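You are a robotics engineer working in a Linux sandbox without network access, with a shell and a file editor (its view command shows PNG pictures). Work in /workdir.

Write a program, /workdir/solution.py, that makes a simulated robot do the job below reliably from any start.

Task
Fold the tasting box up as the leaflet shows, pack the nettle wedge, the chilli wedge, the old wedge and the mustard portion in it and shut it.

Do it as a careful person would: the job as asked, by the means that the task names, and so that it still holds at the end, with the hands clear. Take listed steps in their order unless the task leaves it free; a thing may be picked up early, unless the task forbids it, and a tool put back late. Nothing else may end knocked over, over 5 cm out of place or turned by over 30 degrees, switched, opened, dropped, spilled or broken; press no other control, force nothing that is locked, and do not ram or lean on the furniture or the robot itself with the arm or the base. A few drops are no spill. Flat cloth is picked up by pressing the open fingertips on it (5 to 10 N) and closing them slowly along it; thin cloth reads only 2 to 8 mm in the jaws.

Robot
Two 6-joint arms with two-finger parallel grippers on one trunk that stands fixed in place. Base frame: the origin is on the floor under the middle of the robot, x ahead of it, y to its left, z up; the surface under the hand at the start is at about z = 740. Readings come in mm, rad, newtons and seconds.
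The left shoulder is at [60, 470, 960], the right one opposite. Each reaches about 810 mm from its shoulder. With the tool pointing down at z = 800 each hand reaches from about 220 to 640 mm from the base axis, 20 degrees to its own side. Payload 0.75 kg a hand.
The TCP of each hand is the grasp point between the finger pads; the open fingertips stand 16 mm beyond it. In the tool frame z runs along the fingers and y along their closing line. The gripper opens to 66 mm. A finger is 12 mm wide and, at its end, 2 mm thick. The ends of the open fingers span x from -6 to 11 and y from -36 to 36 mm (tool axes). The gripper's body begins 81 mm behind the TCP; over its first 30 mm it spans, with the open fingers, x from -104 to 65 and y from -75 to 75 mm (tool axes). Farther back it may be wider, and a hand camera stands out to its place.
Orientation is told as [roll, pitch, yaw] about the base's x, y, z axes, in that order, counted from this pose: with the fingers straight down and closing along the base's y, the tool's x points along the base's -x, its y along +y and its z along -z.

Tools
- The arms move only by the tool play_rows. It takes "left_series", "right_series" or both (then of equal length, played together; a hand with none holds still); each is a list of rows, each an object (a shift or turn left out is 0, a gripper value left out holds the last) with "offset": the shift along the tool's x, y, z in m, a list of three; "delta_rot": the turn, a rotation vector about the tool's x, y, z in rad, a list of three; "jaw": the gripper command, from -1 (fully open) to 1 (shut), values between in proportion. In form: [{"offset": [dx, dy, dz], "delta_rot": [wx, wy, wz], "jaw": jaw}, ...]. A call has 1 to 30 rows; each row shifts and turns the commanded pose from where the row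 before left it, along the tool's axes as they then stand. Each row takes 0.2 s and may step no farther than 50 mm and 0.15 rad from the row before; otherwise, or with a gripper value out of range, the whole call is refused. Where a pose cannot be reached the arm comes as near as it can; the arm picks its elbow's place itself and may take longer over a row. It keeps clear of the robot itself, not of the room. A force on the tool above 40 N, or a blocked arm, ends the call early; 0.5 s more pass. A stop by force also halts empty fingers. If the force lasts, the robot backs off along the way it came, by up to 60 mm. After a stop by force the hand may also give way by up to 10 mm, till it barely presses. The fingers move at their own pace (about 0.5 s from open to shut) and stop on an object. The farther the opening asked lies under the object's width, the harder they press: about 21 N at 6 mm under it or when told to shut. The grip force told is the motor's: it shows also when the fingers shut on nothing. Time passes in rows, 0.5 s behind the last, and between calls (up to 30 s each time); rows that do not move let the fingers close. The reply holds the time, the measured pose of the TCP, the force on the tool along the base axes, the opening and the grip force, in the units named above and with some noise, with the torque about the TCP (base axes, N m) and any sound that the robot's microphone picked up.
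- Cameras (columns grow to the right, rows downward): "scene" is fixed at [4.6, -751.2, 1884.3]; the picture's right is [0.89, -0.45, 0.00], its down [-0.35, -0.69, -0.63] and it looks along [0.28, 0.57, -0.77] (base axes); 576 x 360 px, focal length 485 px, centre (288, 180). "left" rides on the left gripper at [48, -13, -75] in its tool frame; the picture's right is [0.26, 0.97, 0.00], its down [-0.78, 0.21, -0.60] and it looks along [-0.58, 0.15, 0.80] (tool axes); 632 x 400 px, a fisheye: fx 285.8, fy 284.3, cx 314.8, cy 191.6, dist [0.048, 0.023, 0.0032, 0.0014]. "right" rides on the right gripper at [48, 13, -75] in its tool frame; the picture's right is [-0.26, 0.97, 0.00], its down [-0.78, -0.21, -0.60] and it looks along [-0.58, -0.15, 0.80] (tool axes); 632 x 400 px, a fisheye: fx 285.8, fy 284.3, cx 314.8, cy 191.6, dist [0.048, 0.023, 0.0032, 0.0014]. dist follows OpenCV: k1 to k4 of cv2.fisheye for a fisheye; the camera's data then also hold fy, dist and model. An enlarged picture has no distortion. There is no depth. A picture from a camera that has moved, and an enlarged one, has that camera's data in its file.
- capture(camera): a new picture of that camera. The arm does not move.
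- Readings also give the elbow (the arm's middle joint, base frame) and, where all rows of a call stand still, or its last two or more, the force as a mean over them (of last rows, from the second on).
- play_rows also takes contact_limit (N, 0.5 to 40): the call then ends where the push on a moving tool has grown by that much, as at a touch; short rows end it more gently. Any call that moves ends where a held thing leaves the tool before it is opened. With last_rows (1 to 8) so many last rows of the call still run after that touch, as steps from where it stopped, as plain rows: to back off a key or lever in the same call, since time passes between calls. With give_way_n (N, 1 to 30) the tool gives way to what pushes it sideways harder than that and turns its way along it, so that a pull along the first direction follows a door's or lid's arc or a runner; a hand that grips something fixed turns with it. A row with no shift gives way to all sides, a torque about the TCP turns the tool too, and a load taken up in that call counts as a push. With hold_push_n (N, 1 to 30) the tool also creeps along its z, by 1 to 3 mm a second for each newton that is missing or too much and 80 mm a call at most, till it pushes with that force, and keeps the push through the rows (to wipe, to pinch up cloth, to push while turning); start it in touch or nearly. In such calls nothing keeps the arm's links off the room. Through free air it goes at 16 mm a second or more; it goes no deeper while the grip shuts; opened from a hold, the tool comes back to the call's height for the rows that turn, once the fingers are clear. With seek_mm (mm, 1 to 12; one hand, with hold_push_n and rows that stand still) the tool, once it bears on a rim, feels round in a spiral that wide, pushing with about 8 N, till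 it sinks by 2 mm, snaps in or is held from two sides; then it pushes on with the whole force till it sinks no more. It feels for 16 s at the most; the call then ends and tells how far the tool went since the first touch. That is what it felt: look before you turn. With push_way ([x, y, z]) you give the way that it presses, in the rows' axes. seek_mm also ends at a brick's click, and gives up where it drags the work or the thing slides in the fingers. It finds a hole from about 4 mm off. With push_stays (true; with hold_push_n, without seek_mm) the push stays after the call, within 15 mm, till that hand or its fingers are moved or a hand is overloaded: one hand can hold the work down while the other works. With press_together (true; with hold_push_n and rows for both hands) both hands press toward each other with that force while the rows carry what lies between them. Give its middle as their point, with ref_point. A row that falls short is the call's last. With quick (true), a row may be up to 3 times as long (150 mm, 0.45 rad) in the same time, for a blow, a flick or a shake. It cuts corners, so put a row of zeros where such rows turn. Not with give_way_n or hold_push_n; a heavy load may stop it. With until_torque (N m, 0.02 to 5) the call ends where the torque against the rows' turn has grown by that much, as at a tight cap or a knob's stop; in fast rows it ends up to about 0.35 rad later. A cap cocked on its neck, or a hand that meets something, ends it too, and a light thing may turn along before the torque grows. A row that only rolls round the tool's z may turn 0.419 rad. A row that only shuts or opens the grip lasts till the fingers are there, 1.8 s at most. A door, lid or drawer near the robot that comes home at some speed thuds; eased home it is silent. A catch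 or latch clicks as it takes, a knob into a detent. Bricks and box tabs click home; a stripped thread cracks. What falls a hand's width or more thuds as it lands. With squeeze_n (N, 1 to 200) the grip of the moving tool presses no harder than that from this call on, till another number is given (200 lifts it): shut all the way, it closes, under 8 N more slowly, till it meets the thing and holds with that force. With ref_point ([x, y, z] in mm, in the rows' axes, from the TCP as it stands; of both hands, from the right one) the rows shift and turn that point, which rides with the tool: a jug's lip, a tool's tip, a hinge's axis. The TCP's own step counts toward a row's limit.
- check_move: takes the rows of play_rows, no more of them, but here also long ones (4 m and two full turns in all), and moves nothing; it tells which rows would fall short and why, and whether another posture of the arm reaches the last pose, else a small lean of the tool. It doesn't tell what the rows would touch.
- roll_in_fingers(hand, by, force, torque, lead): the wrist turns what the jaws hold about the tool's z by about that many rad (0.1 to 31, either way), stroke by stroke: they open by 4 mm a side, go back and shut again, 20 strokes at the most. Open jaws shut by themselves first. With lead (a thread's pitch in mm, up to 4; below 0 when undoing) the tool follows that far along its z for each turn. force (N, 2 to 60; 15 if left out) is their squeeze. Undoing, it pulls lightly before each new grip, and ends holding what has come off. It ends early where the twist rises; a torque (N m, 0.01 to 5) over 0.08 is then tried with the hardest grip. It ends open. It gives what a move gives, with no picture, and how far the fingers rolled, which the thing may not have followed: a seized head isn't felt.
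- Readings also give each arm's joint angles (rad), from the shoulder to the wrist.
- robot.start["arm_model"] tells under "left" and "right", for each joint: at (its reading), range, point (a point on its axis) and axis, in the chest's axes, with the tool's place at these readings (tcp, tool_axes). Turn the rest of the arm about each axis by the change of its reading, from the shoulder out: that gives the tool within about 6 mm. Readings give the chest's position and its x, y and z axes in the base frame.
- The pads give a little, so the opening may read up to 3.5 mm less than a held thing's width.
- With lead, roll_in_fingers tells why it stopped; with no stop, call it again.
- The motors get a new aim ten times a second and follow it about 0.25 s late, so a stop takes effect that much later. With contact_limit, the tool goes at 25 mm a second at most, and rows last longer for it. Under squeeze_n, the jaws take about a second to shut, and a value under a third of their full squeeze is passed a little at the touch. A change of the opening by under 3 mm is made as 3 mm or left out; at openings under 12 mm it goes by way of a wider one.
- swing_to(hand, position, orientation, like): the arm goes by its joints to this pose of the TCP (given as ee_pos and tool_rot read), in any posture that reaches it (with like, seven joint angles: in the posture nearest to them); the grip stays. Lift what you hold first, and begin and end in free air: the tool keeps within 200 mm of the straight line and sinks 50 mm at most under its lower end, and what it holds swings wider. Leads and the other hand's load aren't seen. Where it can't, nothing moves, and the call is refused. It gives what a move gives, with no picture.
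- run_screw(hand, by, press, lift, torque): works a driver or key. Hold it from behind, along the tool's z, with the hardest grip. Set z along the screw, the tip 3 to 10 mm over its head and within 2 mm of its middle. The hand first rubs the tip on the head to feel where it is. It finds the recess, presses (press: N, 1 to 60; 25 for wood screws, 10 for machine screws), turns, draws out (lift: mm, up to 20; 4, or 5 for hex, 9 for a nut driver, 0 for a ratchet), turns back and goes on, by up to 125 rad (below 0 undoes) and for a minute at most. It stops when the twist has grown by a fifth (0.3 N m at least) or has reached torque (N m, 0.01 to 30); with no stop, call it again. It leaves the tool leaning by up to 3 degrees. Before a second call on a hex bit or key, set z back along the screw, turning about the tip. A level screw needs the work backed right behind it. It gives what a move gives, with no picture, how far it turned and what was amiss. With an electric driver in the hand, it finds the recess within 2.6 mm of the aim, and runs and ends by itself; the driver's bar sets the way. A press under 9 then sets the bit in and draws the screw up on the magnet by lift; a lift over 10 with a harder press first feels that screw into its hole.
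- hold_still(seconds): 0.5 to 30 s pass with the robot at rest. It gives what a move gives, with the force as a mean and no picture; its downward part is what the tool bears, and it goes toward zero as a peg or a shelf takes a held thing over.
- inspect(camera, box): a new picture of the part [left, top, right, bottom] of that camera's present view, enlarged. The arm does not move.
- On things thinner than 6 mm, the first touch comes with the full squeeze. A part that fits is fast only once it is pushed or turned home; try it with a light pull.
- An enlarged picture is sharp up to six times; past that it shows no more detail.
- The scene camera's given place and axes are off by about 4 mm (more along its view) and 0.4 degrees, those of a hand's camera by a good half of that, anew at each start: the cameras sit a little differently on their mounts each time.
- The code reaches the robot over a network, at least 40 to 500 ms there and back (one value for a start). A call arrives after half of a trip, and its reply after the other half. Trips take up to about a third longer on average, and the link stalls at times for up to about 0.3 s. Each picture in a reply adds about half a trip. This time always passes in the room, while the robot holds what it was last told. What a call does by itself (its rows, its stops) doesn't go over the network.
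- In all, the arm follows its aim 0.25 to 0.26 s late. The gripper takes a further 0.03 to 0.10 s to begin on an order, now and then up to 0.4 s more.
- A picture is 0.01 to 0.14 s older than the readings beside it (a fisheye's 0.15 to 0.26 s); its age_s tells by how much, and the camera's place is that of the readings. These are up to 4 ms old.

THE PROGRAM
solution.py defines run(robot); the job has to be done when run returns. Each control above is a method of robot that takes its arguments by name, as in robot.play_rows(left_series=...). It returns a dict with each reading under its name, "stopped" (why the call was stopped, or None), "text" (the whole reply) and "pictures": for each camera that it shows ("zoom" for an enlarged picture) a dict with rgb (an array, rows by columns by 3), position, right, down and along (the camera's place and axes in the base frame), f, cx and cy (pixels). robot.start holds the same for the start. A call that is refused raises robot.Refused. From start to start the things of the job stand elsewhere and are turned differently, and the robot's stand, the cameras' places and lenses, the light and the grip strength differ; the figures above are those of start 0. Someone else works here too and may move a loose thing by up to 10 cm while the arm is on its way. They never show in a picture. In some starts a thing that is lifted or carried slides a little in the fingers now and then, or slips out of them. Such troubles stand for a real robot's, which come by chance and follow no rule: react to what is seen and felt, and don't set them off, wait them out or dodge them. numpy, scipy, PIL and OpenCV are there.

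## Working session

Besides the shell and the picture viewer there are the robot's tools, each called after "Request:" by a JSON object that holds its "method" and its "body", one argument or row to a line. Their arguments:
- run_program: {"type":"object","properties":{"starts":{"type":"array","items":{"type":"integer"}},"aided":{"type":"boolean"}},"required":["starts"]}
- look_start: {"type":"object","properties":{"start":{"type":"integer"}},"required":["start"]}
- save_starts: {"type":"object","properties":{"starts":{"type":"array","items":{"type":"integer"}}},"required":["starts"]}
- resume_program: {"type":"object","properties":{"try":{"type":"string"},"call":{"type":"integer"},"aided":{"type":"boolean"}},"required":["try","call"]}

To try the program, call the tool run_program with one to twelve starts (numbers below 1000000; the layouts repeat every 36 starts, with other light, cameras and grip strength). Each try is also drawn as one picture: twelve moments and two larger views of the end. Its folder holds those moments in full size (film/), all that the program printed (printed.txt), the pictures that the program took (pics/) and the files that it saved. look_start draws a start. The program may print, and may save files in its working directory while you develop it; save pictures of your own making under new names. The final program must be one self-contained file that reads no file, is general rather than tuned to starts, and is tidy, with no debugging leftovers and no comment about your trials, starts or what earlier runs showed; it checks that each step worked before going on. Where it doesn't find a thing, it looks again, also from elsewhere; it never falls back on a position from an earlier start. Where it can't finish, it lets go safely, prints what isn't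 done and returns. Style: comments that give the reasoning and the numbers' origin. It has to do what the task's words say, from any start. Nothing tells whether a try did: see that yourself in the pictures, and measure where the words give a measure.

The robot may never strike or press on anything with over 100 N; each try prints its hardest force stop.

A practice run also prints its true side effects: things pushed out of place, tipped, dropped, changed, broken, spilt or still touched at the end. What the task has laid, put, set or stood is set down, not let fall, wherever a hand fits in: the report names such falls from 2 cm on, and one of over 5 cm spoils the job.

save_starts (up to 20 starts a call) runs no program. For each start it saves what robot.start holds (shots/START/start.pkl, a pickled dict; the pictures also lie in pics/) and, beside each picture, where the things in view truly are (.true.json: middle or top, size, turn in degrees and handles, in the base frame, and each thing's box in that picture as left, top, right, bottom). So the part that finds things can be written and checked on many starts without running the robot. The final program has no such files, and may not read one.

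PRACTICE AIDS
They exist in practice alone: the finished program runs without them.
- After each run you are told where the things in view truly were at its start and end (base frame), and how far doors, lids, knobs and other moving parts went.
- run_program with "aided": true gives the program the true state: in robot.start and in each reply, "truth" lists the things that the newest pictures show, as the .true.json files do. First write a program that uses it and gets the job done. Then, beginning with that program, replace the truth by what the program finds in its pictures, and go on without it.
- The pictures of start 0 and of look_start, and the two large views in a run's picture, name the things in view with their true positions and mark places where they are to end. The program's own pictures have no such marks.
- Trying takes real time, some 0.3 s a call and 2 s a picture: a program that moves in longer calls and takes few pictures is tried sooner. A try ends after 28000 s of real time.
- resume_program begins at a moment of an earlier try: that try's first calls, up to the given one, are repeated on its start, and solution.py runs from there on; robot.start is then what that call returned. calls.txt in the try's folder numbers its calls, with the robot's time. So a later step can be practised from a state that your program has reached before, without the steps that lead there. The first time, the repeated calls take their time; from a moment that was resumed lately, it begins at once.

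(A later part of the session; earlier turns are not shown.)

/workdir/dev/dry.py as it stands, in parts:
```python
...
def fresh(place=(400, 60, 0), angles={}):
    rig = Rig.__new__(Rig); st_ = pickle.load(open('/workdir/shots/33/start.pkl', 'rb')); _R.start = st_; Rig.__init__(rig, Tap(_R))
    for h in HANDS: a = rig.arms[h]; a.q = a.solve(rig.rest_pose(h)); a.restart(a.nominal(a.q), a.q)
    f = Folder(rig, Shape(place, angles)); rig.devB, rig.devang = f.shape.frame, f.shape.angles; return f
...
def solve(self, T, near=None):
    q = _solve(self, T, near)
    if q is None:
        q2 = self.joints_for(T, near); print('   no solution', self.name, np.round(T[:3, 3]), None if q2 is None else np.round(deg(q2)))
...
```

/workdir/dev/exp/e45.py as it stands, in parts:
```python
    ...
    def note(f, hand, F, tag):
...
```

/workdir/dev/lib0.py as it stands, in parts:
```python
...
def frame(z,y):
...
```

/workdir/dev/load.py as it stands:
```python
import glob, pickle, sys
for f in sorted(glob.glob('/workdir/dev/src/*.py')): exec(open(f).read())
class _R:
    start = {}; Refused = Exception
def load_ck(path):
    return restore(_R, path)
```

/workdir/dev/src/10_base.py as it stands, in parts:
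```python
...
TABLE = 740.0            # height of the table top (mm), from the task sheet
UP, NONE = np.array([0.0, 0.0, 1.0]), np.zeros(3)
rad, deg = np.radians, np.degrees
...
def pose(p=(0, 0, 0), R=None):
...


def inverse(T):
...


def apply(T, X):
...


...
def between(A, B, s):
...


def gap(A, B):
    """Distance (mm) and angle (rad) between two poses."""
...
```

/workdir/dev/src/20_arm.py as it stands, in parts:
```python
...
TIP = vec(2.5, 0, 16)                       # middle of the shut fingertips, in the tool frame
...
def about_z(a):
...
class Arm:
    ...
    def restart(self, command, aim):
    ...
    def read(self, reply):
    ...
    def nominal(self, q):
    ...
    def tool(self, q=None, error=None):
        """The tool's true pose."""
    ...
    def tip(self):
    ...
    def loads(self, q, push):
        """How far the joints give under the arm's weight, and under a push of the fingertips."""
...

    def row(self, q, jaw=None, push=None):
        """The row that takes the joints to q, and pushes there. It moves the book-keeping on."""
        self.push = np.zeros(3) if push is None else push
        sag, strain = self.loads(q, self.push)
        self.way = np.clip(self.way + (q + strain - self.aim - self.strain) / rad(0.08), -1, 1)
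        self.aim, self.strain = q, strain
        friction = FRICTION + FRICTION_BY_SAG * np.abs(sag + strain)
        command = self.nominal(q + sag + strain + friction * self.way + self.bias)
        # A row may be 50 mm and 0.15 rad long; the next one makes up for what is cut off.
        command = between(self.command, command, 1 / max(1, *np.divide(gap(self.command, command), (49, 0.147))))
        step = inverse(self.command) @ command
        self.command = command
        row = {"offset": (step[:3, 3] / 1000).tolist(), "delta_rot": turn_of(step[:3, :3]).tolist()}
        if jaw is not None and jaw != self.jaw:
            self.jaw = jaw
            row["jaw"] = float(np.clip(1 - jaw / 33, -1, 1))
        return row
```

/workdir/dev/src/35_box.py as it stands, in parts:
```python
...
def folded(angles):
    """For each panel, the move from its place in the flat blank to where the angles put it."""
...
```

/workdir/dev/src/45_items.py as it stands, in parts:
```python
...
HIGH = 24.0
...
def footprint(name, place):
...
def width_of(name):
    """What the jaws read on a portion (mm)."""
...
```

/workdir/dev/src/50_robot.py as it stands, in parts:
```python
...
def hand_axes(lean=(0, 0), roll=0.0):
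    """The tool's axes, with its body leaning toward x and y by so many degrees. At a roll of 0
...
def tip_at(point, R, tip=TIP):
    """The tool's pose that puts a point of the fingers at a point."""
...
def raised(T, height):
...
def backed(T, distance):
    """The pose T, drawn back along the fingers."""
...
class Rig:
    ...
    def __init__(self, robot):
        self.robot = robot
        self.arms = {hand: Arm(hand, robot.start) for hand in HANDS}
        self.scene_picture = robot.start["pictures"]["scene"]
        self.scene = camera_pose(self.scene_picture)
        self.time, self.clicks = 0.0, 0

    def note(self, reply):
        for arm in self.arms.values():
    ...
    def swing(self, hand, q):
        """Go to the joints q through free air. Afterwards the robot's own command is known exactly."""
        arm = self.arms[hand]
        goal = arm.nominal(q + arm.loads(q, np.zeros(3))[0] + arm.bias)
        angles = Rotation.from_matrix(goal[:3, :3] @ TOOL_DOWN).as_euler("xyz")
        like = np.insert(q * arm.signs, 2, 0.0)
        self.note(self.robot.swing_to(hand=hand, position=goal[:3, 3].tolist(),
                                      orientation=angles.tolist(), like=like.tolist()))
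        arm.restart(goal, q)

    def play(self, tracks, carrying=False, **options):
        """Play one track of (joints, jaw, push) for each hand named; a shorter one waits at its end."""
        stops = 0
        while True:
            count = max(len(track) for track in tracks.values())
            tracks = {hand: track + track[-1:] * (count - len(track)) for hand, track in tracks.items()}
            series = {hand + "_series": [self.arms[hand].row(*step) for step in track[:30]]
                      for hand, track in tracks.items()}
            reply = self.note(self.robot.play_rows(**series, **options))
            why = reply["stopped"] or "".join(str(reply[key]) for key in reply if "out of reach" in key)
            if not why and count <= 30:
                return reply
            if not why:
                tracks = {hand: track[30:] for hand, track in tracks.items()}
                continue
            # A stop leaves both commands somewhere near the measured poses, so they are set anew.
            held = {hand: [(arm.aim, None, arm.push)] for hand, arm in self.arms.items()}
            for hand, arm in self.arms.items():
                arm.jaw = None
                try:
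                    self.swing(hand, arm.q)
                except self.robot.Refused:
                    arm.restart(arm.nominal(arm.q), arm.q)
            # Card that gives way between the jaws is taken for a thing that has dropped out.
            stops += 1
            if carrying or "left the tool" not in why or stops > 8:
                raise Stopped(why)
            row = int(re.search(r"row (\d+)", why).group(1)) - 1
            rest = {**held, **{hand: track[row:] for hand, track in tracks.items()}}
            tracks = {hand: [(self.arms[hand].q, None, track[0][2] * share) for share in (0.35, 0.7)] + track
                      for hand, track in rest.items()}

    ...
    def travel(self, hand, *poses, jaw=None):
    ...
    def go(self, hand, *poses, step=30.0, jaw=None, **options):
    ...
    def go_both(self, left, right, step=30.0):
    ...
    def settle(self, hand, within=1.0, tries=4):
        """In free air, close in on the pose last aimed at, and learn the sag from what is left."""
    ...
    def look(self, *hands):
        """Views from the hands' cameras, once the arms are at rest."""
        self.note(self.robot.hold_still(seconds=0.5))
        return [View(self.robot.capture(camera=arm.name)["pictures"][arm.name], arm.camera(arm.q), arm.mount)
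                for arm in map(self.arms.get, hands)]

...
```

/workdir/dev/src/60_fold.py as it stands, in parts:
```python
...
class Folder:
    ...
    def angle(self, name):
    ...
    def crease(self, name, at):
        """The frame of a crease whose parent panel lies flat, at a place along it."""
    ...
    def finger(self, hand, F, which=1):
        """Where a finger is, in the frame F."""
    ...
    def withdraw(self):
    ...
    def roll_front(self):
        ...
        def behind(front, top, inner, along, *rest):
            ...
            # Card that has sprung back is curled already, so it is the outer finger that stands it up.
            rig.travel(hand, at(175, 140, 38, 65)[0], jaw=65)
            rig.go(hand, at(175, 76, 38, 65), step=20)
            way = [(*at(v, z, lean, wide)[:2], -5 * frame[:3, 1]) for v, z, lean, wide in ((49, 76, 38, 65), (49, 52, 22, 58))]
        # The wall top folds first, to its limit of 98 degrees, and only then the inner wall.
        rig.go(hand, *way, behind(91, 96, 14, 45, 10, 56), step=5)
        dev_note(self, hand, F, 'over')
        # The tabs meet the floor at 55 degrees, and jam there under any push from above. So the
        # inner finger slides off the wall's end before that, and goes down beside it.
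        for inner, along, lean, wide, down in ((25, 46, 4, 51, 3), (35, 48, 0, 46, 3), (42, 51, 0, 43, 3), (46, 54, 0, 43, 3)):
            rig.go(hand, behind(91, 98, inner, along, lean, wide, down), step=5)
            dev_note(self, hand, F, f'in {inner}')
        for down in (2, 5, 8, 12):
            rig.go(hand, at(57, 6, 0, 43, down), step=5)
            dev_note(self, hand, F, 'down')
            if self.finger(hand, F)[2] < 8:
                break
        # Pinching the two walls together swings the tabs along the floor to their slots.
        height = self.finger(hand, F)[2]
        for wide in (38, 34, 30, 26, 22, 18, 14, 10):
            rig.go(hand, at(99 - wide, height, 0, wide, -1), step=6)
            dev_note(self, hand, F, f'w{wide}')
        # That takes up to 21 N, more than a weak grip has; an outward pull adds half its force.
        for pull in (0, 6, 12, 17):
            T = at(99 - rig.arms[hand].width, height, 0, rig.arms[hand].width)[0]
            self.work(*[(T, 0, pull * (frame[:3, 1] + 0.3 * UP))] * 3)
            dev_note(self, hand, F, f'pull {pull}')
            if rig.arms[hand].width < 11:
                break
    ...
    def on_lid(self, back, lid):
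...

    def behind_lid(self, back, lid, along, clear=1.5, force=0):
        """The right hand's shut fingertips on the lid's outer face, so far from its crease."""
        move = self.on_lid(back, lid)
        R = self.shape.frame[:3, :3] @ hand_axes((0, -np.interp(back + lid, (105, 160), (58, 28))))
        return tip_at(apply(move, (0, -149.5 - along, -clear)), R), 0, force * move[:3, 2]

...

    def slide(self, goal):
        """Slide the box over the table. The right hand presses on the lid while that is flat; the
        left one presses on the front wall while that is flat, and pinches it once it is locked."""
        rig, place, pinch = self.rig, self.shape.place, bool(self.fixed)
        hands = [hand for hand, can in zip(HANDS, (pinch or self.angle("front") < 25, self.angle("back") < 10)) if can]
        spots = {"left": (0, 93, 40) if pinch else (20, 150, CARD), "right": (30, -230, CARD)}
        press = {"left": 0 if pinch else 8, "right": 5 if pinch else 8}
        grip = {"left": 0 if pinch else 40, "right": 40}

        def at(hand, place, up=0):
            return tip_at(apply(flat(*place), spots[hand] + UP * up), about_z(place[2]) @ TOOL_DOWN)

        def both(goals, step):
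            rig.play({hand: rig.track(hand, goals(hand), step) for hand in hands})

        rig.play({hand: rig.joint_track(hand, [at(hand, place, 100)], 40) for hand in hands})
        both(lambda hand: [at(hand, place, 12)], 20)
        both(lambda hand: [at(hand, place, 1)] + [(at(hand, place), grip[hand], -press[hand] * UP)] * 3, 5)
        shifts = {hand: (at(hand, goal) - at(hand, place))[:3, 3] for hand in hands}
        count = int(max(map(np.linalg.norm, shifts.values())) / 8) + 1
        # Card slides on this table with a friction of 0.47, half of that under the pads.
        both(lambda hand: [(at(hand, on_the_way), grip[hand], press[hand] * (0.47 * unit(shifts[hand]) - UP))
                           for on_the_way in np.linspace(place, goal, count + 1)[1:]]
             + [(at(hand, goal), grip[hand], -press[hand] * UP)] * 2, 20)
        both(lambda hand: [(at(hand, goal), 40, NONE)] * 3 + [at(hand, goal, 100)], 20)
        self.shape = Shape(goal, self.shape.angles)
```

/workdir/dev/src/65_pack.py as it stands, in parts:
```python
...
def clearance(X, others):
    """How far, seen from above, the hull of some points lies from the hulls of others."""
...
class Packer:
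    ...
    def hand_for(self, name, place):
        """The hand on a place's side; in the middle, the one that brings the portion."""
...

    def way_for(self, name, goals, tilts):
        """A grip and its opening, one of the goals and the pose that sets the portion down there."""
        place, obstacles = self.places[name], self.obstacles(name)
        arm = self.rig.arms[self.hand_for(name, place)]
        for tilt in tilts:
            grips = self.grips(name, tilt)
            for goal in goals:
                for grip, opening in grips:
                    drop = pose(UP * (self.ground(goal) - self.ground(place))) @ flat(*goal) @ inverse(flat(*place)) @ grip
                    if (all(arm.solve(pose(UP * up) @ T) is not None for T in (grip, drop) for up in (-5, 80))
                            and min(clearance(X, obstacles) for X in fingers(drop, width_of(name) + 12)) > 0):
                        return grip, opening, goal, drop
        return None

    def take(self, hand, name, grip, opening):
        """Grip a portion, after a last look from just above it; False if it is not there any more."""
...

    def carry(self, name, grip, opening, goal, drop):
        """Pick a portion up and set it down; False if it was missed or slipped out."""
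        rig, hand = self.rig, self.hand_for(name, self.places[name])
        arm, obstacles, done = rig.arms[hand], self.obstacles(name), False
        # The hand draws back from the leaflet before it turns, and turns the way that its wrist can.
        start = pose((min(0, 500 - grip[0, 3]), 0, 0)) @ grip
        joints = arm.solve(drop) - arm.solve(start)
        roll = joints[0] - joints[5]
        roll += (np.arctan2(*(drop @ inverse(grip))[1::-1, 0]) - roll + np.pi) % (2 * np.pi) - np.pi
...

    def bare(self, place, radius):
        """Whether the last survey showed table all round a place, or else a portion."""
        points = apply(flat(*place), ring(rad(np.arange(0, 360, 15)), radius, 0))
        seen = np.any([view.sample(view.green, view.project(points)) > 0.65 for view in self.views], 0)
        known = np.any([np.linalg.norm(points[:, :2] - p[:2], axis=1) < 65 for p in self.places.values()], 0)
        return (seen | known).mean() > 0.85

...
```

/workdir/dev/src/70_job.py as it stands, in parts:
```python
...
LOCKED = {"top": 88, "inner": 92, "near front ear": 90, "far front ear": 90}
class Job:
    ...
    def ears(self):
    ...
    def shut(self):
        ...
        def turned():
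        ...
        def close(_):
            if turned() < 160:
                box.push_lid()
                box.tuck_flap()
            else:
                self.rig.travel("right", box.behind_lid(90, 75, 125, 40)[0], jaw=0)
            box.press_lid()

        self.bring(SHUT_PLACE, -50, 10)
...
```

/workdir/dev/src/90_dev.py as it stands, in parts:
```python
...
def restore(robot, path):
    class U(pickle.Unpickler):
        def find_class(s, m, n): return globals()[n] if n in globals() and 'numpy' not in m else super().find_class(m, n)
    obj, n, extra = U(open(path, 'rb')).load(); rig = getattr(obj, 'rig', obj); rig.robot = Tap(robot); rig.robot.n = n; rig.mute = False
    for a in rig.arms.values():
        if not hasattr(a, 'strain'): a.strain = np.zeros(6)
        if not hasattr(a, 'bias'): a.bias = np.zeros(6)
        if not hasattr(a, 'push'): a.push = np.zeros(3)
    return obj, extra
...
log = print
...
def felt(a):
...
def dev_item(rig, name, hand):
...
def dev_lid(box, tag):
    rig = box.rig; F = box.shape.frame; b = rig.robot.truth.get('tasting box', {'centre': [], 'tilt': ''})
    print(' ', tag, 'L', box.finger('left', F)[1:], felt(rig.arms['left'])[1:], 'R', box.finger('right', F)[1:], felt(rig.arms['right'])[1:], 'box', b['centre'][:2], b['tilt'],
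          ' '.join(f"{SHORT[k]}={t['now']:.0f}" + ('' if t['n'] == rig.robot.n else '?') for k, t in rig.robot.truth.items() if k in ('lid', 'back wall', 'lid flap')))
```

```bash
cd /workdir; grep -l "lost" runs/*/log.txt; for f in $(grep -l "lost" runs/*/log.txt); do echo "== $f"; grep -B3 -A4 "lost" $f | cut -c1-200; done | head -120
```

```text
runs/073_start12/log.txt
runs/076_start13/log.txt
runs/082_start69/log.txt
== runs/073_start12/log.txt
SEE 538 [385.3   5.8   0.8] n376 fS=91(90) fBE=90(85) nS=91(90) nBE=88(82) FW=92(90) fW=94(91) nW=90(92) FL=81(72) box [391.0, 6.0, 742.0] 1 t0 nS=
   look nettle wedge [613.5 379.5] [(np.float32(0.63), 'net', array([615. , 380.5, 144. ]))]
   grip 0.0 g25.9 tip [619.4 377.5 743.6] true [640.0, 301.0, 752.0] y147.0 t0
   lost missed
   put tip [622.5 376.8 798.3] true [640.0, 301.0, 752.0] y147.0 t0
   look nettle wedge [615.  380.5] []
   look nettle wedge [623.5 307.5] [(np.float32(0.63), 'net', array([623.5, 307.5, 147.5]))]
   grip 36.0 g3.6 tip [628.3 304.5 742.5] true [641.0, 300.0, 752.0] y148.0 t0
--
   look old wedge [ 626.  -411.5] [(np.float32(0.66), 'old', array([ 625.5, -412.5,  126.5]))]
   grip 32.2 g6.1 tip [ 631.2 -420.4  747.3] true [636.0, -422.0, 752.0] y125.0 t0
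   call 664 play_rows [] stopped in row 26 (right hand): the held thing left the tool; the commanded pose is now the measured one
   lost stopped in row 26 (right hand): the held thing left the tool; the commanded pose is now the measured one
   put tip [ 465.3 -263.3  869.3] true [447.0, -310.0, 755.0] y160.0 t0
   look old wedge [ 625.5 -412.5] []
   look old wedge [ 432.  -308.7] [(np.float32(0.59), 'old', array([ 426.5, -303.7,  161.5])), (np.float32(0.46), 'mus', array([ 452. , -403.7,    0. ])), (np.float32(0.39), 'net', array([ 425. , -359
   grip 33.6 g4.4 tip [ 428.5 -302.4  747.5] true [436.0, -300.0, 757.0] y171.0 t6
   call 696 play_rows [] stopped in row 4 (right hand): the held thing left the tool; the commanded pose is now the measured one
   lost stopped in row 4 (right hand): the held thing left the tool; the commanded pose is now the measured one
   put tip [ 428.  -298.8  851.1] true [422.0, -276.0, 755.0] y166.0 t0
   look old wedge [ 426.5 -303.7] [(np.float32(0.51), 'old', array([ 405.5, -273.2,  166.5])), (np.float32(0.45), 'mus', array([ 451.5, -403.7,    0. ])), (np.float32(0.39), 'net', array([ 417. , -359
   grip 34.3 g4.3 tip [ 412.6 -275.7  747.4] true [422.0, -276.0, 755.0] y166.0 t0
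   carried 34.3 tip [422.8 -31.3 818.1] true [426.0, -29.0, 825.0] y-44.0 t0
== runs/076_start13/log.txt
   look chilli wedge [591. 446.] [(0.81, 'chi', [590.0, 446.0, 234.0])]
   grip 34.3 g4.0 tip [593.2 451.7 743.7] true [593.0, 455.0, 752.0] y-127.0 t0
   call 476 play_rows [] stopped in row 24 (left hand): the held thing left the tool; the commanded pose is now the measured one
   lost stopped in row 24 (left hand): the held thing left the tool; the commanded pose is now the measured one
   put tip [396.8 193.2 839. ] true [406.0, 218.0, 752.0] y-179.0 t0
SEE 483 [385.3  28.8   0.5] n465 fS=91(90) fBE=86(87) nS=90(90) nBE=89(84) FW=90(90) box [384.0, 29.0, 741.0] 1 t0 nS
   look chilli wedge [399.  191.3] [(0.86, 'chi', [397.0, 217.0, 181.0])]
   look chilli wedge [397.  217.3] [(0.86, 'chi', [395.0, 217.0, 181.0])]
== runs/082_start69/log.txt
   look old wedge [ 646. -279.] [(0.71, 'old', [646.0, -280.0, 108.0])]
   grip 35.2 g3.8 tip [ 649.6 -287.3  745.3] true [648.0, -295.0, 752.0] y108.0 t0
   call 570 play_rows [] stopped in row 12 (right hand): the held thing left the tool; the commanded pose is now the measured one
   lost stopped in row 12 (right hand): the held thing left the tool; the commanded pose is now the measured one 0.0
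   put tip [ 500.9 -286.8  832.5] true [543.0, -293.0, 753.0] y111.0 t5
SEE 577 [385.   29.9   0.3] n497 fS=91(90) fBE=93(96) nS=90(90) nBE=86(91) FW=89(90) box [386.0, 27.0, 741.0] 0 t0 nS
   look old wedge [ 501.5 -286.3] [(0.68, 'old', [538.0, -280.0, 111.0]), (0.39, 'net', [500.0, -312.0, 148.0])]
   look old wedge [ 538.5 -279.8] [(0.69, 'old', [541.0, -279.0, 112.0])]
   grip 34.3 g4.3 tip [ 540.3 -287.6  749.1] true [540.0, -294.0, 753.0] y111.0 t5
   call 595 play_rows [] stopped in row 4 (right hand): the held thing left the tool; the commanded pose is now the measured one
   lost stopped in row 4 (right hand): the held thing left the tool; the commanded pose is now the measured one 0.0
   put tip [435.1 -55.4 838.9] true [438.0, -91.0, 778.0] y-79.0 t50
SEE 602 [385.2  30.    0.3] n492 fS=91(90) fBE=92(96) nS=90(90) nBE=86(91) FW=90(90) box [386.0, 27.0, 741.0] 0 t0 nS
   look old wedge [434.2 -56.7] [(0.38, 'old', [471.0, -89.0, 37.0])]
   look old wedge [470.7 -89.2] [(0.49, 'old', [449.0, -101.0, 259.0])]
```

```bash
cd /workdir; for s in 37 38 39 57 69; do echo "== $s"; grep -E "grip |carried|put |lost" runs/082_start$s/log.txt | cut -c1-130; done; tail -5 runs/082_start69/printed.txt
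```

```text
== 37
   grip 32.3 g3.5 tip [424.8 316.6 746.7] true [424.0, 317.0, 752.0] y64.0 t0
   carried 32.3 tip [443.1 368.7 779.2] true [441.0, 371.0, 785.0] y0.0 t1
   put tip [441.9 370.9 838.7] true [439.0, 372.0, 752.0] y1.0 t0
   grip 49.6 g5.6 tip [ 405.1 -345.7  747.2] true [406.0, -345.0, 752.0] y40.0 t0
   carried 49.6 tip [ 409.9 -429.8  779. ] true [411.0, -429.0, 784.0] y40.0 t0
   put tip [ 411.  -432.1  840.1] true [410.0, -430.0, 752.0] y40.0 t0
   grip 36.0 g4.8 tip [577.4 300.1 743.6] true [583.0, 300.0, 752.0] y155.0 t0
   carried 36.0 tip [426.2  66.2 818.6] true [422.0, 64.0, 829.0] y45.0 t1
   put tip [425.3  64.  840.3] true [419.0, 65.0, 755.0] y45.0 t0
   grip 31.3 g3.7 tip [439.6 370.1 745.2] true [439.0, 372.0, 752.0] y1.0 t0
   carried 30.9 tip [349.6  66.2 814.8] true [350.0, 68.0, 823.0] y135.0 t1
   put tip [350.2  64.2 836.1] true [349.0, 68.0, 755.0] y135.0 t0
   grip 35.0 g6.7 tip [ 566.  -377.7  744.6] true [570.0, -380.0, 752.0] y147.0 t0
   carried 33.3 tip [425.3  -6.  815.8] true [425.0, -3.0, 821.0] y-45.0 t0
   put tip [425.3  -6.3 837.4] true [424.0, -4.0, 755.0] y-45.0 t0
   grip 49.0 g2.5 tip [ 407.1 -432.1  744.9] true [411.0, -431.0, 752.0] y40.0 t0
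   carried 49.0 tip [345.3 -12.6 817.1] true [343.0, -13.0, 823.0] y-94.0 t1
   put tip [346.8 -12.6 840.3] true [341.0, -13.0, 755.0] y-94.0 t0
== 38
   grip 48.8 g5.6 tip [ 363.2 -391.3  747. ] true [359.0, -388.0, 752.0] y-62.0 t0
   carried 48.1 tip [ 371.5 -430.7  780.5] true [367.0, -428.0, 789.0] y-63.0 t3
   put tip [ 371.2 -428.6  840.1] true [365.0, -425.0, 752.0] y-63.0 t0
   grip 31.5 g4.1 tip [461.7 492.  746.1] true [454.0, 497.0, 752.0] y-49.0 t0
   carried 31.5 tip [420.3  71.3 818.3] true [413.0, 74.0, 824.0] y44.0 t0
   put tip [422.1  64.9 838.8] true [414.0, 69.0, 755.0] y44.0 t0
   put tip [597.9 375.  838.4] true [642.0, 355.0, 752.0] y-174.0 t0
   grip 36.4 g4.0 tip [643.3 352.2 743.6] true [642.0, 357.0, 752.0] y-176.0 t0
   carried 36.3 tip [576.5 369.9 780.2] true [576.0, 374.0, 789.0] y179.0 t1
   put tip [578.  370.5 838.5] true [577.0, 375.0, 752.0] y180.0 t0
   grip 34.1 g2.9 tip [580.4 371.4 744.4] true [577.0, 375.0, 752.0] y180.0 t0
   carried 33.9 tip [344.9  68.7 818.1] true [342.0, 68.0, 827.0] y136.0 t1
   put tip [345.9  66.4 838.9] true [343.0, 67.0, 755.0] y136.0 t0
   grip 33.5 g5.0 tip [ 682.3 -387.9  745. ] true [675.0, -385.0, 752.0] y58.0 t0
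   carried 33.3 tip [ 562.3 -389.5  779.6] true [557.0, -385.0, 787.0] y-1.0 t1
   put tip [ 564.6 -387.2  840.5] true [556.0, -385.0, 752.0] y2.0 t0
   grip 31.9 g6.0 tip [ 561.6 -388.4  744.2] true [555.0, -385.0, 752.0] y2.0 t0
   carried 31.9 tip [420.5  -5.  818. ] true [414.0, -1.0, 826.0] y-43.0 t0
   put tip [423.4  -7.7 840.9] true [415.0, -5.0, 755.0] y-43.0 t0
   grip 48.0 g6.2 tip [ 367.5 -428.8  745.4] true [365.0, -426.0, 752.0] y-63.0 t0
   carried 47.2 tip [343.  -12.2 819. ] true [336.0, -9.0, 830.0] y163.0 t4
   put tip [342.6 -13.1 837.9] true [332.0, -9.0, 755.0] y163.0 t0
== 39
   grip 32.1 g6.0 tip [560.4 390.6 744.9] true [561.0, 389.0, 752.0] y-36.0 t0
   carried 32.1 tip [423.7  65.8 818.5] true [423.0, 64.0, 825.0] y46.0 t0
   put tip [424.4  65.  838.9] true [424.0, 63.0, 755.0] y45.0 t0
   grip 34.5 g4.6 tip [404.9 441.4 744.9] true [409.0, 437.0, 752.0] y139.0 t0
   carried 34.5 tip [349.7  65.7 818.8] true [352.0, 61.0, 826.0] y135.0 t1
   put tip [353.9  63.7 839.6] true [356.0, 60.0, 755.0] y135.0 t0
   grip 34.5 g4.9 tip [ 373.8 -423.2  746.1] true [375.0, -420.0, 752.0] y-115.0 t0
   carried 34.5 tip [425.7  -8.3 817.1] true [423.0, -7.0, 823.0] y-44.0 t1
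   put tip [427.   -7.3 838.7] true [423.0, -7.0, 755.0] y-44.0 t0
   grip 51.0 g3.4 tip [ 700.8 -451.5  750.3] true [697.0, -454.0, 752.0] y-32.0 t0
   carried 50.4 tip [ 569.8 -449.   783.4] true [567.0, -451.0, 785.0] y-31.0 t1
   put tip [ 571.2 -451.1  838.5] true [565.0, -452.0, 752.0] y-32.0 t0
   grip 48.6 g3.6 tip [ 565.9 -450.8  745.3] true [564.0, -452.0, 752.0] y-31.0 t0
   carried 48.6 tip [345.5 -14.7 816.8] true [346.0, -16.0, 823.0] y-166.0 t0
   put tip [347.6 -13.8 838.5] true [343.0, -13.0, 755.0] y-167.0 t0
== 57
   grip 48.3 g5.3 tip [ 468.5 -352.1  745.5] true [464.0, -350.0, 752.0] y117.0 t0
   carried 48.3 tip [ 449.5 -430.   778.4] true [445.0, -428.0, 785.0] y117.0 t0
   put tip [ 450.4 -432.4  837.4] true [446.0, -429.0, 752.0] y117.0 t0
   grip 31.3 g4.8 tip [484.9 370.  747.3] true [478.0, 372.0, 752.0] y145.0 t0
   carried 31.3 tip [422.8  68.2 819.1] true [416.0, 71.0, 824.0] y45.0 t0
   put tip [422.1  67.9 838. ] true [416.0, 70.0, 755.0] y45.0 t0
   grip 33.7 g4.4 tip [327.3 407.6 744.8] true [320.0, 412.0, 752.0] y-116.0 t0
   carried 33.7 tip [350.7  69.9 817.1] true [346.0, 71.0, 824.0] y137.0 t0
   put tip [348.2  66.8 838.1] true [344.0, 68.0, 755.0] y137.0 t0
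   grip 32.6 g3.4 tip [ 559.7 -401.4  742.3] true [554.0, -400.0, 752.0] y85.0 t0
   carried 32.6 tip [424.4  -6.1 815. ] true [416.0, -4.0, 825.0] y-44.0 t1
   put tip [425.9  -4.3 837. ] true [417.0, -3.0, 755.0] y-44.0 t0
   grip 48.3 g4.5 tip [ 451.5 -431.6  745.9] true [446.0, -430.0, 752.0] y117.0 t0
   carried 47.9 tip [347.2 -10.1 818.2] true [341.0, -8.0, 825.0] y-17.0 t0
   put tip [346.4 -11.4 840.5] true [334.0, -9.0, 755.0] y-18.0 t0
== 69
   grip 32.4 g3.7 tip [272.3 322.2 745.4] true [274.0, 321.0, 752.0] y-84.0 t0
   carried 32.4 tip [340.9 389.3 778.9] true [341.0, 387.0, 785.0] y-1.0 t1
   put tip [341.  391.5 837.8] true [340.0, 389.0, 752.0] y-1.0 t0
   grip 32.9 g3.8 tip [607.9 444.  742.9] true [609.0, 442.0, 752.0] y-71.0 t0
   carried 32.9 tip [425.9  68.7 821.2] true [425.0, 65.0, 831.0] y44.0 t1
   put tip [423.7  63.8 842.1] true [424.0, 59.0, 755.0] y44.0 t0
   grip 31.5 g3.8 tip [338.9 390.7 746.3] true [340.0, 388.0, 752.0] y-1.0 t0
   carried 31.5 tip [351.8  66.1 820.4] true [352.0, 63.0, 826.0] y134.0 t0
   put tip [348.   65.9 838.8] true [349.0, 63.0, 755.0] y134.0 t0
   grip 35.2 g3.8 tip [ 649.6 -287.3  745.3] true [648.0, -295.0, 752.0] y108.0 t0
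   lost stopped in row 12 (right hand): the held thing left the tool; the commanded pose is now the measured one 0.0
   put tip [ 500.9 -286.8  832.5] true [543.0, -293.0, 753.0] y111.0 t5
   grip 34.3 g4.3 tip [ 540.3 -287.6  749.1] true [540.0, -294.0, 753.0] y111.0 t5
   lost stopped in row 4 (right hand): the held thing left the tool; the commanded pose is now the measured one 0.0
   put tip [435.1 -55.4 838.9] true [438.0, -91.0, 778.0] y-79.0 t50
   put tip [450.2 -92.8 838.2] true [438.0, -91.0, 778.0] y-79.0 t50
   put tip [451.5 -83.5 842.2] true [438.0, -91.0, 778.0] y-79.0 t50
   put tip [453.5 -81.5 842.1] true [438.0, -91.0, 778.0] y-79.0 t50
   put tip [451.6 -85.6 840.2] true [438.0, -91.0, 778.0] y-79.0 t50
   put tip [450.8 -84.1 841.1] true [438.0, -91.0, 778.0] y-79.0 t50
   put tip [451.9 -83.1 840.2] true [438.0, -91.0, 778.0] y-79.0 t50
END None 704 box [386.0, 27.0, 741.0] 0 t0 nS=90? fS=90? nFE=90? fFE=90 nBE=91 fBE=96? FW=90 WT=88 IW=91 fW=1
```

```bash
cd /workdir
python3 - <<'E'
import re
def sub(path, old, new):
    s=open(path).read(); assert s.count(old)==1, (path, old[:50], s.count(old)); open(path,'w').write(s.replace(old,new))
A,R,F,P,J='dev/src/20_arm.py','dev/src/50_robot.py','dev/src/60_fold.py','dev/src/65_pack.py','dev/src/70_job.py'
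sub(A,'''    def row(self, q, jaw=None, push=None):''','''    def idle(self, q):
        """The command that keeps the joints at q, with no push."""
        return self.nominal(q + self.loads(q, NONE)[0] + self.bias)

    def row(self, q, jaw=None, push=None):''')
sub(R,'''        self.time, self.clicks = 0.0, 0
''','''        self.time, self.clicks = 0.0, 0
        self.adrift = set()         # the hands whose command is only roughly known
''')
sub(R,'''        goal = arm.nominal(q + arm.loads(q, np.zeros(3))[0] + arm.bias)
''','''        goal = arm.idle(q)
''')
sub(R,'''        arm.restart(goal, q)

''','''        arm.restart(goal, q)
        self.adrift.discard(hand)

    def anchor(self, hand):
        """A stop leaves a hand's command somewhere near its measured pose, so it is set anew.
        The robot refuses that while the hands are close together."""
        arm = self.arms[hand]
        try:
            self.swing(hand, arm.q)
        except self.robot.Refused:
            arm.restart(arm.idle(arm.q), arm.q)
            self.adrift.add(hand)

''')
sub(R,'''            # A stop leaves both commands somewhere near the measured poses, so they are set anew.
''','')
sub(R,'''                try:
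                    self.swing(hand, arm.q)
                except self.robot.Refused:
                    arm.restart(arm.nominal(arm.q), arm.q)
''','''                self.anchor(hand)
''')
sub(R,'''        self.note(self.robot.hold_still(seconds=0.5))
''','''        for hand in sorted(self.adrift):
            self.anchor(hand)
        self.note(self.robot.hold_still(seconds=0.5))
''')
sub(F,'''        # inner finger slides off the wall's end before that, and goes down beside it.
        for inner, along, lean, wide, down in ((25, 46, 4, 51, 3), (35, 48, 0, 46, 3), (42, 51, 0, 43, 3), (46, 54, 0, 43, 3)):
            rig.go(hand, behind(91, 98, inner, along, lean, wide, down), step=5)
''','''        # inner finger slides off the wall's end before that, and goes down beside it. The jaws are
        # kept weak meanwhile: squeezed end on, the walls would unfold at their top.
        for inner, along, lean, wide, down in ((25, 45, 4, 51, 3), (35, 46, 0, 45, 3), (42, 49, 0, 42, 4), (47, 54, 0, 42, 4)):
            rig.go(hand, behind(91, 98, inner, along, lean, wide, down), step=5, squeeze_n=7)
''')
sub(F,'''at(57, 6, 0, 43, down)''','''at(58, 6, 0, 42, down)''')
sub(F,'''            rig.go(hand, at(99 - wide, height, 0, wide, -1), step=6)''','''            rig.go(hand, at(99 - wide, height, 0, wide, -1), step=6, squeeze_n=200)''')
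s=open(F).read()
a=s.index('    def behind_lid('); b=s.index('    def slide(self, goal)')
s=s[:a]+'''    def behind_lid(self, back, lid, along=58, jaw=66, clear=0, force=0, brace=0):
        """The right hand's upper fingertip on the lid's outer face, so far from its crease.

        The hand leans back so far that, at 58 mm, the other open finger just touches the back wall.
        """
        move, axes = self.on_lid(back, lid), self.shape.frame[:3, :3]
        lean = deg(np.arccos(np.clip((1 - 58 * np.cos(rad(back + lid))) / 66, 0.53, 1)))
        T = tip_at(apply(move, (0, -149.5 - along, -clear - 1.5 * (jaw == 0))),
                   axes @ hand_axes((0, -lean)), TIP + V * jaw / 2)
        return T, jaw, force * move[:3, 2] + brace * axes[:, 1]

    def push_lid(self):
        """Push the lid over until its wings are inside, against the left hand as a stop.

        The back wall has to stand before the lid tips, or the wings would land behind the ears.
        """
        rig, at, back, lid = self.rig, self.behind_lid, self.angle("back"), self.angle("lid")
        stop = self.shape.frame @ tip_at((0, 99, 46), hand_axes((0, 50)))
        rig.travel("left", backed(stop, 80), jaw=0)
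        rig.go("left", backed(stop, 12), stop, step=12)
        if lid < 25:
            way = [(back + 5, 3, 150), (max(50, back + 8), 6, 140), (65, 10, 115), (78, 12, 90), (90, 15, 58)]
            first = at(back, 0, 150, 0, clear=25)[0]
        else:
            # A lid that has been down before tips too readily, so it is pushed next to its crease.
            way = [(angle, lid, 15) for angle in np.linspace(back, 90, 4)] + [(90, 55, 58)]
            first = at(back, lid, 15, 0, clear=25)[0]
        rig.travel("right", pose((0, -80, 120)) @ first, pose((0, -80, 0)) @ first, jaw=0)
        rig.go("right", first, step=20)
        rig.go("right", *[at(*step, 0, force=1) for step in way], step=10)
        dev_lid(self, 'upright')
        rig.go("right", *[at(*way[-1], jaw, force=2) for jaw in range(11, 67, 11)],
               *[at(90, angle, force=2) for angle in range(way[-1][1], 56, 10)], step=6)
        dev_lid(self, 'lid 55')
        rig.go("left", backed(stop, 80), step=20)

    def tuck_flap(self):
        """Bend the flap in with the left hand while the right one brings the lid down, and keeps
        the box from sliding. True if the flap has gone in, and not landed on the front wall.

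        The flap's edge only clears that wall from 97 degrees on; at 110 it has 10 mm to spare.
        """
        rig, start = self.rig, self.angle("flap")

        def on_flap(lid, flap, along=34, clear=1.5, force=0):
            move = self.shape.frame @ folded({"back": 90, "lid": lid, "flap": flap})["flap"]
            R = self.shape.frame[:3, :3] @ hand_axes((0, 50))
            return tip_at(apply(move, (0, -332.7 - along, -clear)), R), 0, force * move[:3, 2]

        above = on_flap(55, start, clear=25)[0]
        rig.go("left", pose(self.shape.frame[:3, 1] * 65) @ above, above, step=20)
        rig.settle("left")
        rig.go("left", *[on_flap(55, flap) for flap in np.linspace(start, max(start, 68), 4)], step=8)
        for lid, *flap in ((61, 80, 32), (67, 93, 32), (71, 104, 32), (74, 110, 32), (78, 110, 28), (83, 106, 16)):
            force = min(4, (lid - 55) / 4)
            rig.go_both([on_flap(lid, *flap, force=force)], [self.behind_lid(90, lid, force=3, brace=force)], step=5)
            dev_lid(self, f'{lid}/{flap[0]}')
        # A flap on top of the wall bears 19 N before it buckles, and gets a third of this force.
        for force in (4, 7, 10, 13):
            rig.go("right", self.behind_lid(90, 85, force=force, brace=2), step=5)
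            dev_lid(self, f'down {force}')
            inside = self.finger("right", self.shape.frame @ crease(NONE, V))[2] < 63
            if inside:
                break
        T = rig.arms["left"].tool()
        rig.go("left", backed(T, 15), backed(T, 80), step=10)
        T = rig.arms["right"].tool()
        rig.go("right", T, backed(T, 8), backed(T, 70), step=10)
        dev_lid(self, 'off')
        return inside

    def press_lid(self):
        """Press the lid down until it is level with the walls, and no farther: nothing stops it
        there. It is the flap, springing against the front wall, that then keeps it shut."""
        rig, arm = self.rig, self.rig.arms["right"]
        rig.travel("right", self.behind_lid(90, 72, 135, 0, clear=25)[0], jaw=0)
        rig.go("right", self.behind_lid(90, 83, 135, 0), step=8)
        for lid, force in ((85, 2), (87, 2), (88, 2), (89, 2), (90, 2), (90, 4), (90, 6), (90, 8)):
            rig.go("right", self.behind_lid(90, lid, 135, 0, force=force), step=5)
            dev_lid(self, f'press {lid} {force}')
            if not 59 < arm.tip()[2] - TABLE < 76:
                break
        # The creases creep for about ten seconds, and pull less afterwards.
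        T = arm.tool()
        rig.go("right", (T, 0, -1 * UP))
        rig.note(rig.robot.hold_still(seconds=10))
        dev_lid(self, 'held')
        rig.go("right", T, raised(T, 10), raised(T, 80), step=10)

'''+s[b:]
open(F,'w').write(s)
sub(J,'''            if turned() < 160:
                box.push_lid()
                box.tuck_flap()
            else:
                self.rig.travel("right", box.behind_lid(90, 75, 125, 40)[0], jaw=0)
            box.press_lid()
''','''            if turned() < 166:
                box.push_lid()
                if not box.tuck_flap():
                    return
            box.press_lid()
''')
sub('dev/src/90_dev.py',"box.finger('left', F)[1:], felt(rig.arms['left'])[1:], 'R', box.finger('right', F)[1:], felt(rig.arms['right'])[1:]","box.finger('left', F)[1:], rig.arms['left'].force[1:], 'R', *[box.finger('right', F @ crease(NONE, V), k)[::2] for k in (1, -1)], rig.arms['right'].force[1:]")
sub('dev/src/90_dev.py',"rig.robot.n = n; rig.mute = False","rig.robot.n = n; rig.mute = False; rig.adrift = getattr(rig, 'adrift', set())")
E
cat dev/dry.py; ls dev/exp | tail -8; cat dev/exp/e45.py
```

```text
"""python3 dev/dry.py dev/exp/eN.py : runs the experiment's motions without the robot"""
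import sys
exec(open('/workdir/dev/load.py').read())
LIM = {}
def _dry(self, tracks, **o):
    for h, t in tracks.items():
        a = self.arms[h]
        for s in t:
            r = a.row(*s)
            if np.linalg.norm(r['offset']) > 0.05 or np.linalg.norm(r['delta_rot']) > 0.15: print('ROW TOO LONG call', self.robot.n + 1, h, (np.array(r['offset']) * 1000).round(), (np.array(r['delta_rot']) * 1000).round())
            lo, hi = LIM.get(h, (s[0], s[0])); LIM[h] = (np.minimum(lo, s[0]), np.maximum(hi, s[0]))
        a.q = a.aim; a.width = a.width if a.jaw is None else max(a.jaw, 50 if a.jaw == 0 and getattr(self, 'wide0', 1) else 0)
    self.robot.n += 1; self.time = getattr(self, 'time', 0) + 0.7 + 0.2 * max(map(len, tracks.values()))
    return {'text': '', 'stopped': None}
_play = _dry
Rig.note = lambda s, r: r
Tap.hold_still = lambda s, **k: {}
dev_note = snap = shot = checkpoint = lambda *a, **k: None
AFTER = []
def _see(self, **ranges):
    self.withdraw()
    for k, (lo, hi) in ranges.items():
        k = k.replace('_', ' '); self.shape.angles[k] = -20 if 'ear' in k and lo < -30 and hi < 50 else 18 if hi < 60 else 88
    self.rig.devB, self.rig.devang = self.shape.frame, self.shape.angles
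Folder.see = _see
def fresh(place=(400, 60, 0), angles={}):
    rig = Rig.__new__(Rig); st_ = pickle.load(open('/workdir/shots/33/start.pkl', 'rb')); _R.start = st_; Rig.__init__(rig, Tap(_R))
    for h in HANDS: a = rig.arms[h]; a.q = a.solve(rig.rest_pose(h)); a.restart(a.nominal(a.q), a.q)
    f = Folder(rig, Shape(place, angles)); rig.devB, rig.devang = f.shape.frame, f.shape.angles; return f
_solve = Arm.solve
def solve(self, T, near=None):
    q = _solve(self, T, near)
    if q is None:
        q2 = self.joints_for(T, near); print('   no solution', self.name, np.round(T[:3, 3]), None if q2 is None else np.round(deg(q2)))
    return q
Arm.solve = solve
exec(open(sys.argv[1]).read())
try:
    if len(sys.argv) > 2: exec(sys.argv[2])
    else: run(_R)
finally:
    for h, (lo, hi) in LIM.items(): print(h, np.round(deg(lo)), np.round(deg(hi)))
e45.py
e46.py
e5.py
e6.py
e7.py
e8.py
e9.py
whole.py
def run(robot):
    job, ex = restore(robot, '/workdir/runs/082_start69/ck_edge0.pkl'); rig = job.rig; box = job.box
    _n = dev_note
    def note(f, hand, F, tag):
        _n(f, hand, F, tag); print('      wrist', rig.arms['left'].force, rig.arms['right'].force, 'R tip', apply(inverse(box.shape.frame), rig.arms['right'].tip()), 'dq', deg(rig.arms['left'].q - rig.arms['left'].aim))
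        if tag in ('in 46', 'down'): snap(rig, tag, box.shape.frame, (-60, -80, 0), (60, 150, 170)); shot(rig, 'right', tag)
        if tag == 'w38': raise Trouble('enough')
    globals()['dev_note'] = note
    box.hold("right", (0, -35), jaw=50, tilt=22)
    box.roll_front()
```

```bash
cd /workdir; python3 - <<'E'
def sub(path, old, new):
    s=open(path).read(); assert s.count(old)==1, (path, old[:50], s.count(old)); open(path,'w').write(s.replace(old,new))
P='dev/src/65_pack.py'
sub(P,'''    def way_for(self, name, goals, tilts):''','''    def gate(self, name, drop):
        """Where a portion bound for the tray rises to cross its wall: the shortest way in. Else `drop`."""
        frame, place = self.folder.shape.frame, self.places[name]
        start, goal = apply(inverse(frame), [place * (1, 1, 0), drop[:3, 3]])[:, :2]
        if np.abs(goal).max() > 90 or np.abs(start).max() < 90:
            return drop
        side = self.rig.arms[self.hand_for(name, place)].side
        return pose(frame[:3, 1] * (182 * side - goal[1])) @ drop

    def way_for(self, name, goals, tilts):''')
sub(P,'''                    if (all(arm.solve(pose(UP * up) @ T) is not None for T in (grip, drop) for up in (-5, 80))
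''','''                    if (all(arm.solve(raised(T, up)) is not None for T in (grip, drop, self.gate(name, drop)) for up in (-5, 80))
''')
s=open(P).read()
a=s.index('    def carry('); b=s.index('    def bare(')
s=s[:a]+'''    def route(self, name, grip, drop):
        """The poses that take a portion to its gate, and those that take it on from there."""
        arm, obstacles, gate = self.rig.arms[self.hand_for(name, self.places[name])], self.obstacles(name), self.gate(name, drop)
        # The hand draws back from the leaflet before it turns, and turns the way that its wrist can.
        start = pose((min(0, 500 - grip[0, 3]), 0, 0)) @ grip
        joints = arm.solve(drop) - arm.solve(start)
        roll = joints[0] - joints[5]
        roll += (np.arctan2(*(drop @ inverse(grip))[1::-1, 0]) - roll + np.pi) % (2 * np.pi) - np.pi
        way = [between(grip, start, s) for s in np.arange(0, 1, 20 / (gap(grip, start)[0] + 1e-6))]
        way += [pose(start[:3, 3] + s * (gate - start)[:3, 3], about_z(s * roll) @ grip[:3, :3])
                for s in np.linspace(0, 1, int(gap(start, gate)[0] / 20) + 4)]

        def height(T):
            # The portion is carried just above the others, and only rises over the walls near its way.
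            near = [X[:, 2].max() for X in obstacles if clearance(footprint("", T[:3, 3]), [X]) < 55]
            return max([TABLE + HIGH - 4] + near) + 13 - TABLE

        over = max(height(between(gate, drop, s)) for s in np.linspace(0, 1, 5))
        return [raised(T, height(T)) for T in way], [raised(gate, over), raised(drop, over), raised(drop, 30)]

    def carry(self, name, grip, opening, goal, drop):
        """Pick a portion up and set it down; False if it was missed or slipped out."""
        rig, hand = self.rig, self.hand_for(name, self.places[name])
        arm, (outside, inward), done = rig.arms[hand], self.route(name, grip, drop), False
        if self.take(hand, name, grip, opening):
            try:
                rig.go(hand, *outside, step=25, carrying=True)
                rig.go(hand, *inward, step=40, carrying=True)
                log(f'   carried {arm.width}', dev_item(rig, name, hand))
                rig.settle(hand)
                rig.go(hand, raised(drop, 6), *[raised(drop, -1)] * 2, step=6, carrying=True)
                done = arm.width > width_of(name) - 14
            except Stopped as why:
                log('   lost', why, arm.width)
                # A portion that is still in the jaws is taken back, not let fall.
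                if arm.width > width_of(name) - 14:
                    way = outside + inward
                    here = np.argmin([gap(T, arm.tool())[0] for T in way])
                    rig.go(hand, *way[here::-1], raised(grip, 6), grip, grip, step=15)
            self.places[name] = goal if done else arm.tip() * (1, 1, 0)
        T, wide = arm.tool(arm.aim), width_of(name) + 12 if done else opening
        rig.go(hand, *[(T, wide, NONE)] * 5, (raised(T, TABLE + 115 - T[2, 3]), wide, NONE), step=15, squeeze_n=200)
        log('   put', dev_item(rig, name, hand))
        return done

'''+s[b:]
open(P,'w').write(s)
E
cat > dev/exp/d1.py <<'E'
def run(robot):
    base = {**LOCKED, 'front': 90, 'near side': 90, 'far side': 90, 'near back ear': 92, 'far back ear': 92, 'near wing': 93, 'far wing': 93, 'flap': 62}
    global dev_lid
    for place in ((385, 0, 0), (370, 15, 0.05), (400, 15, -0.05), (370, -15, 0)):
      for ang in ({'back': 22, 'lid': 10}, {'back': 52, 'lid': 57}):
        print('==', place, ang)
        f = fresh(place, {**base, **ang}); f.middle = -50; f.withdraw(); f.rig.devang = None; f.rig.wide0 = 0
        def dev_lid(b, tag):
            if place[1] == 0: F = b.shape.frame @ crease(NONE, V); print('  ', tag, *[b.finger('right', F, k)[::2] for k in (1, -1)], b.finger('left', F)[::2])
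        f.push_lid(); print(f.tuck_flap()); f.press_lid(); f.withdraw()
E
python3 dev/dry.py dev/exp/d1.py 2>&1 | cut -c1-170 | head -90
```

```text
== (385, 0, 0) {'back': 22, 'lid': 10}
   upright [-84.3 111.2] [-84.3 111.2] [99. 46.]
   lid 55 [-49.8  88.8] [-98.3  44.1] [99. 46.]
   61/80 [-46.5  83.7] [-98.2  42.8] [ 86.1 120.2]
   67/93 [-43.7  78.4] [-98.  41.] [85.8 96.9]
   71/104 [-42.1  74.6] [-98.   39.4] [82.4 82.4]
   74/110 [-41.1  71.7] [-97.9  38. ] [80.3 72.8]
   78/110 [-40.1  67.8] [-97.8  35.8] [81.7 64.4]
   83/106 [-39.1  62.9] [-97.7  32.4] [85.7 60.5]
   down 4 [-38.8  60.8] [-97.6  30.8] [85.7 60.5]
   off [-70.7 123.2] [-129.5   93.2] [147.  111.9]
True
   press 85 2 [37.7 69.1] [37.7 69.1] [147.  111.9]
   press 87 2 [38.2 64.4] [38.2 64.4] [147.  111.9]
   press 88 2 [38.3 62. ] [38.3 62. ] [147.  111.9]
   press 89 2 [38.4 59.7] [38.4 59.7] [147.  111.9]
   press 90 2 [38.5 57.3] [38.5 57.3] [147.  111.9]
   held [38.5 57.3] [38.5 57.3] [147.  111.9]
== (385, 0, 0) {'back': 52, 'lid': 57}
   upright [-50.7  90. ] [-50.7  90. ] [99. 46.]
   lid 55 [-49.8  88.8] [-98.3  44.1] [99. 46.]
   61/80 [-46.5  83.7] [-98.2  42.8] [ 86.1 120.2]
   67/93 [-43.7  78.4] [-98.  41.] [85.8 96.9]
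   71/104 [-42.1  74.6] [-98.   39.4] [82.4 82.4]
   74/110 [-41.1  71.7] [-97.9  38. ] [80.3 72.8]
   78/110 [-40.1  67.8] [-97.8  35.8] [81.7 64.4]
   83/106 [-39.1  62.9] [-97.7  32.4] [85.7 60.5]
   down 4 [-38.8  60.8] [-97.6  30.8] [85.7 60.5]
   off [-70.7 123.2] [-129.5   93.2] [147.  111.9]
True
   press 85 2 [37.7 69.1] [37.7 69.1] [147.  111.9]
   press 87 2 [38.2 64.4] [38.2 64.4] [147.  111.9]
   press 88 2 [38.3 62. ] [38.3 62. ] [147.  111.9]
   press 89 2 [38.4 59.7] [38.4 59.7] [147.  111.9]
   press 90 2 [38.5 57.3] [38.5 57.3] [147.  111.9]
   held [38.5 57.3] [38.5 57.3] [147.  111.9]
== (370, 15, 0.05) {'back': 22, 'lid': 10}
True
== (370, 15, 0.05) {'back': 52, 'lid': 57}
True
== (400, 15, -0.05) {'back': 22, 'lid': 10}
True
== (400, 15, -0.05) {'back': 52, 'lid': 57}
True
== (370, -15, 0) {'back': 22, 'lid': 10}
True
== (370, -15, 0) {'back': 52, 'lid': 57}
True
left [-50. -10.  79. -96.  37. -11.] [-16.  36. 127.  -1.  72.  50.]
right [-18. -11.  58.   1.  32. -66.] [ 54.  50. 129.  99.  79.  47.]
```

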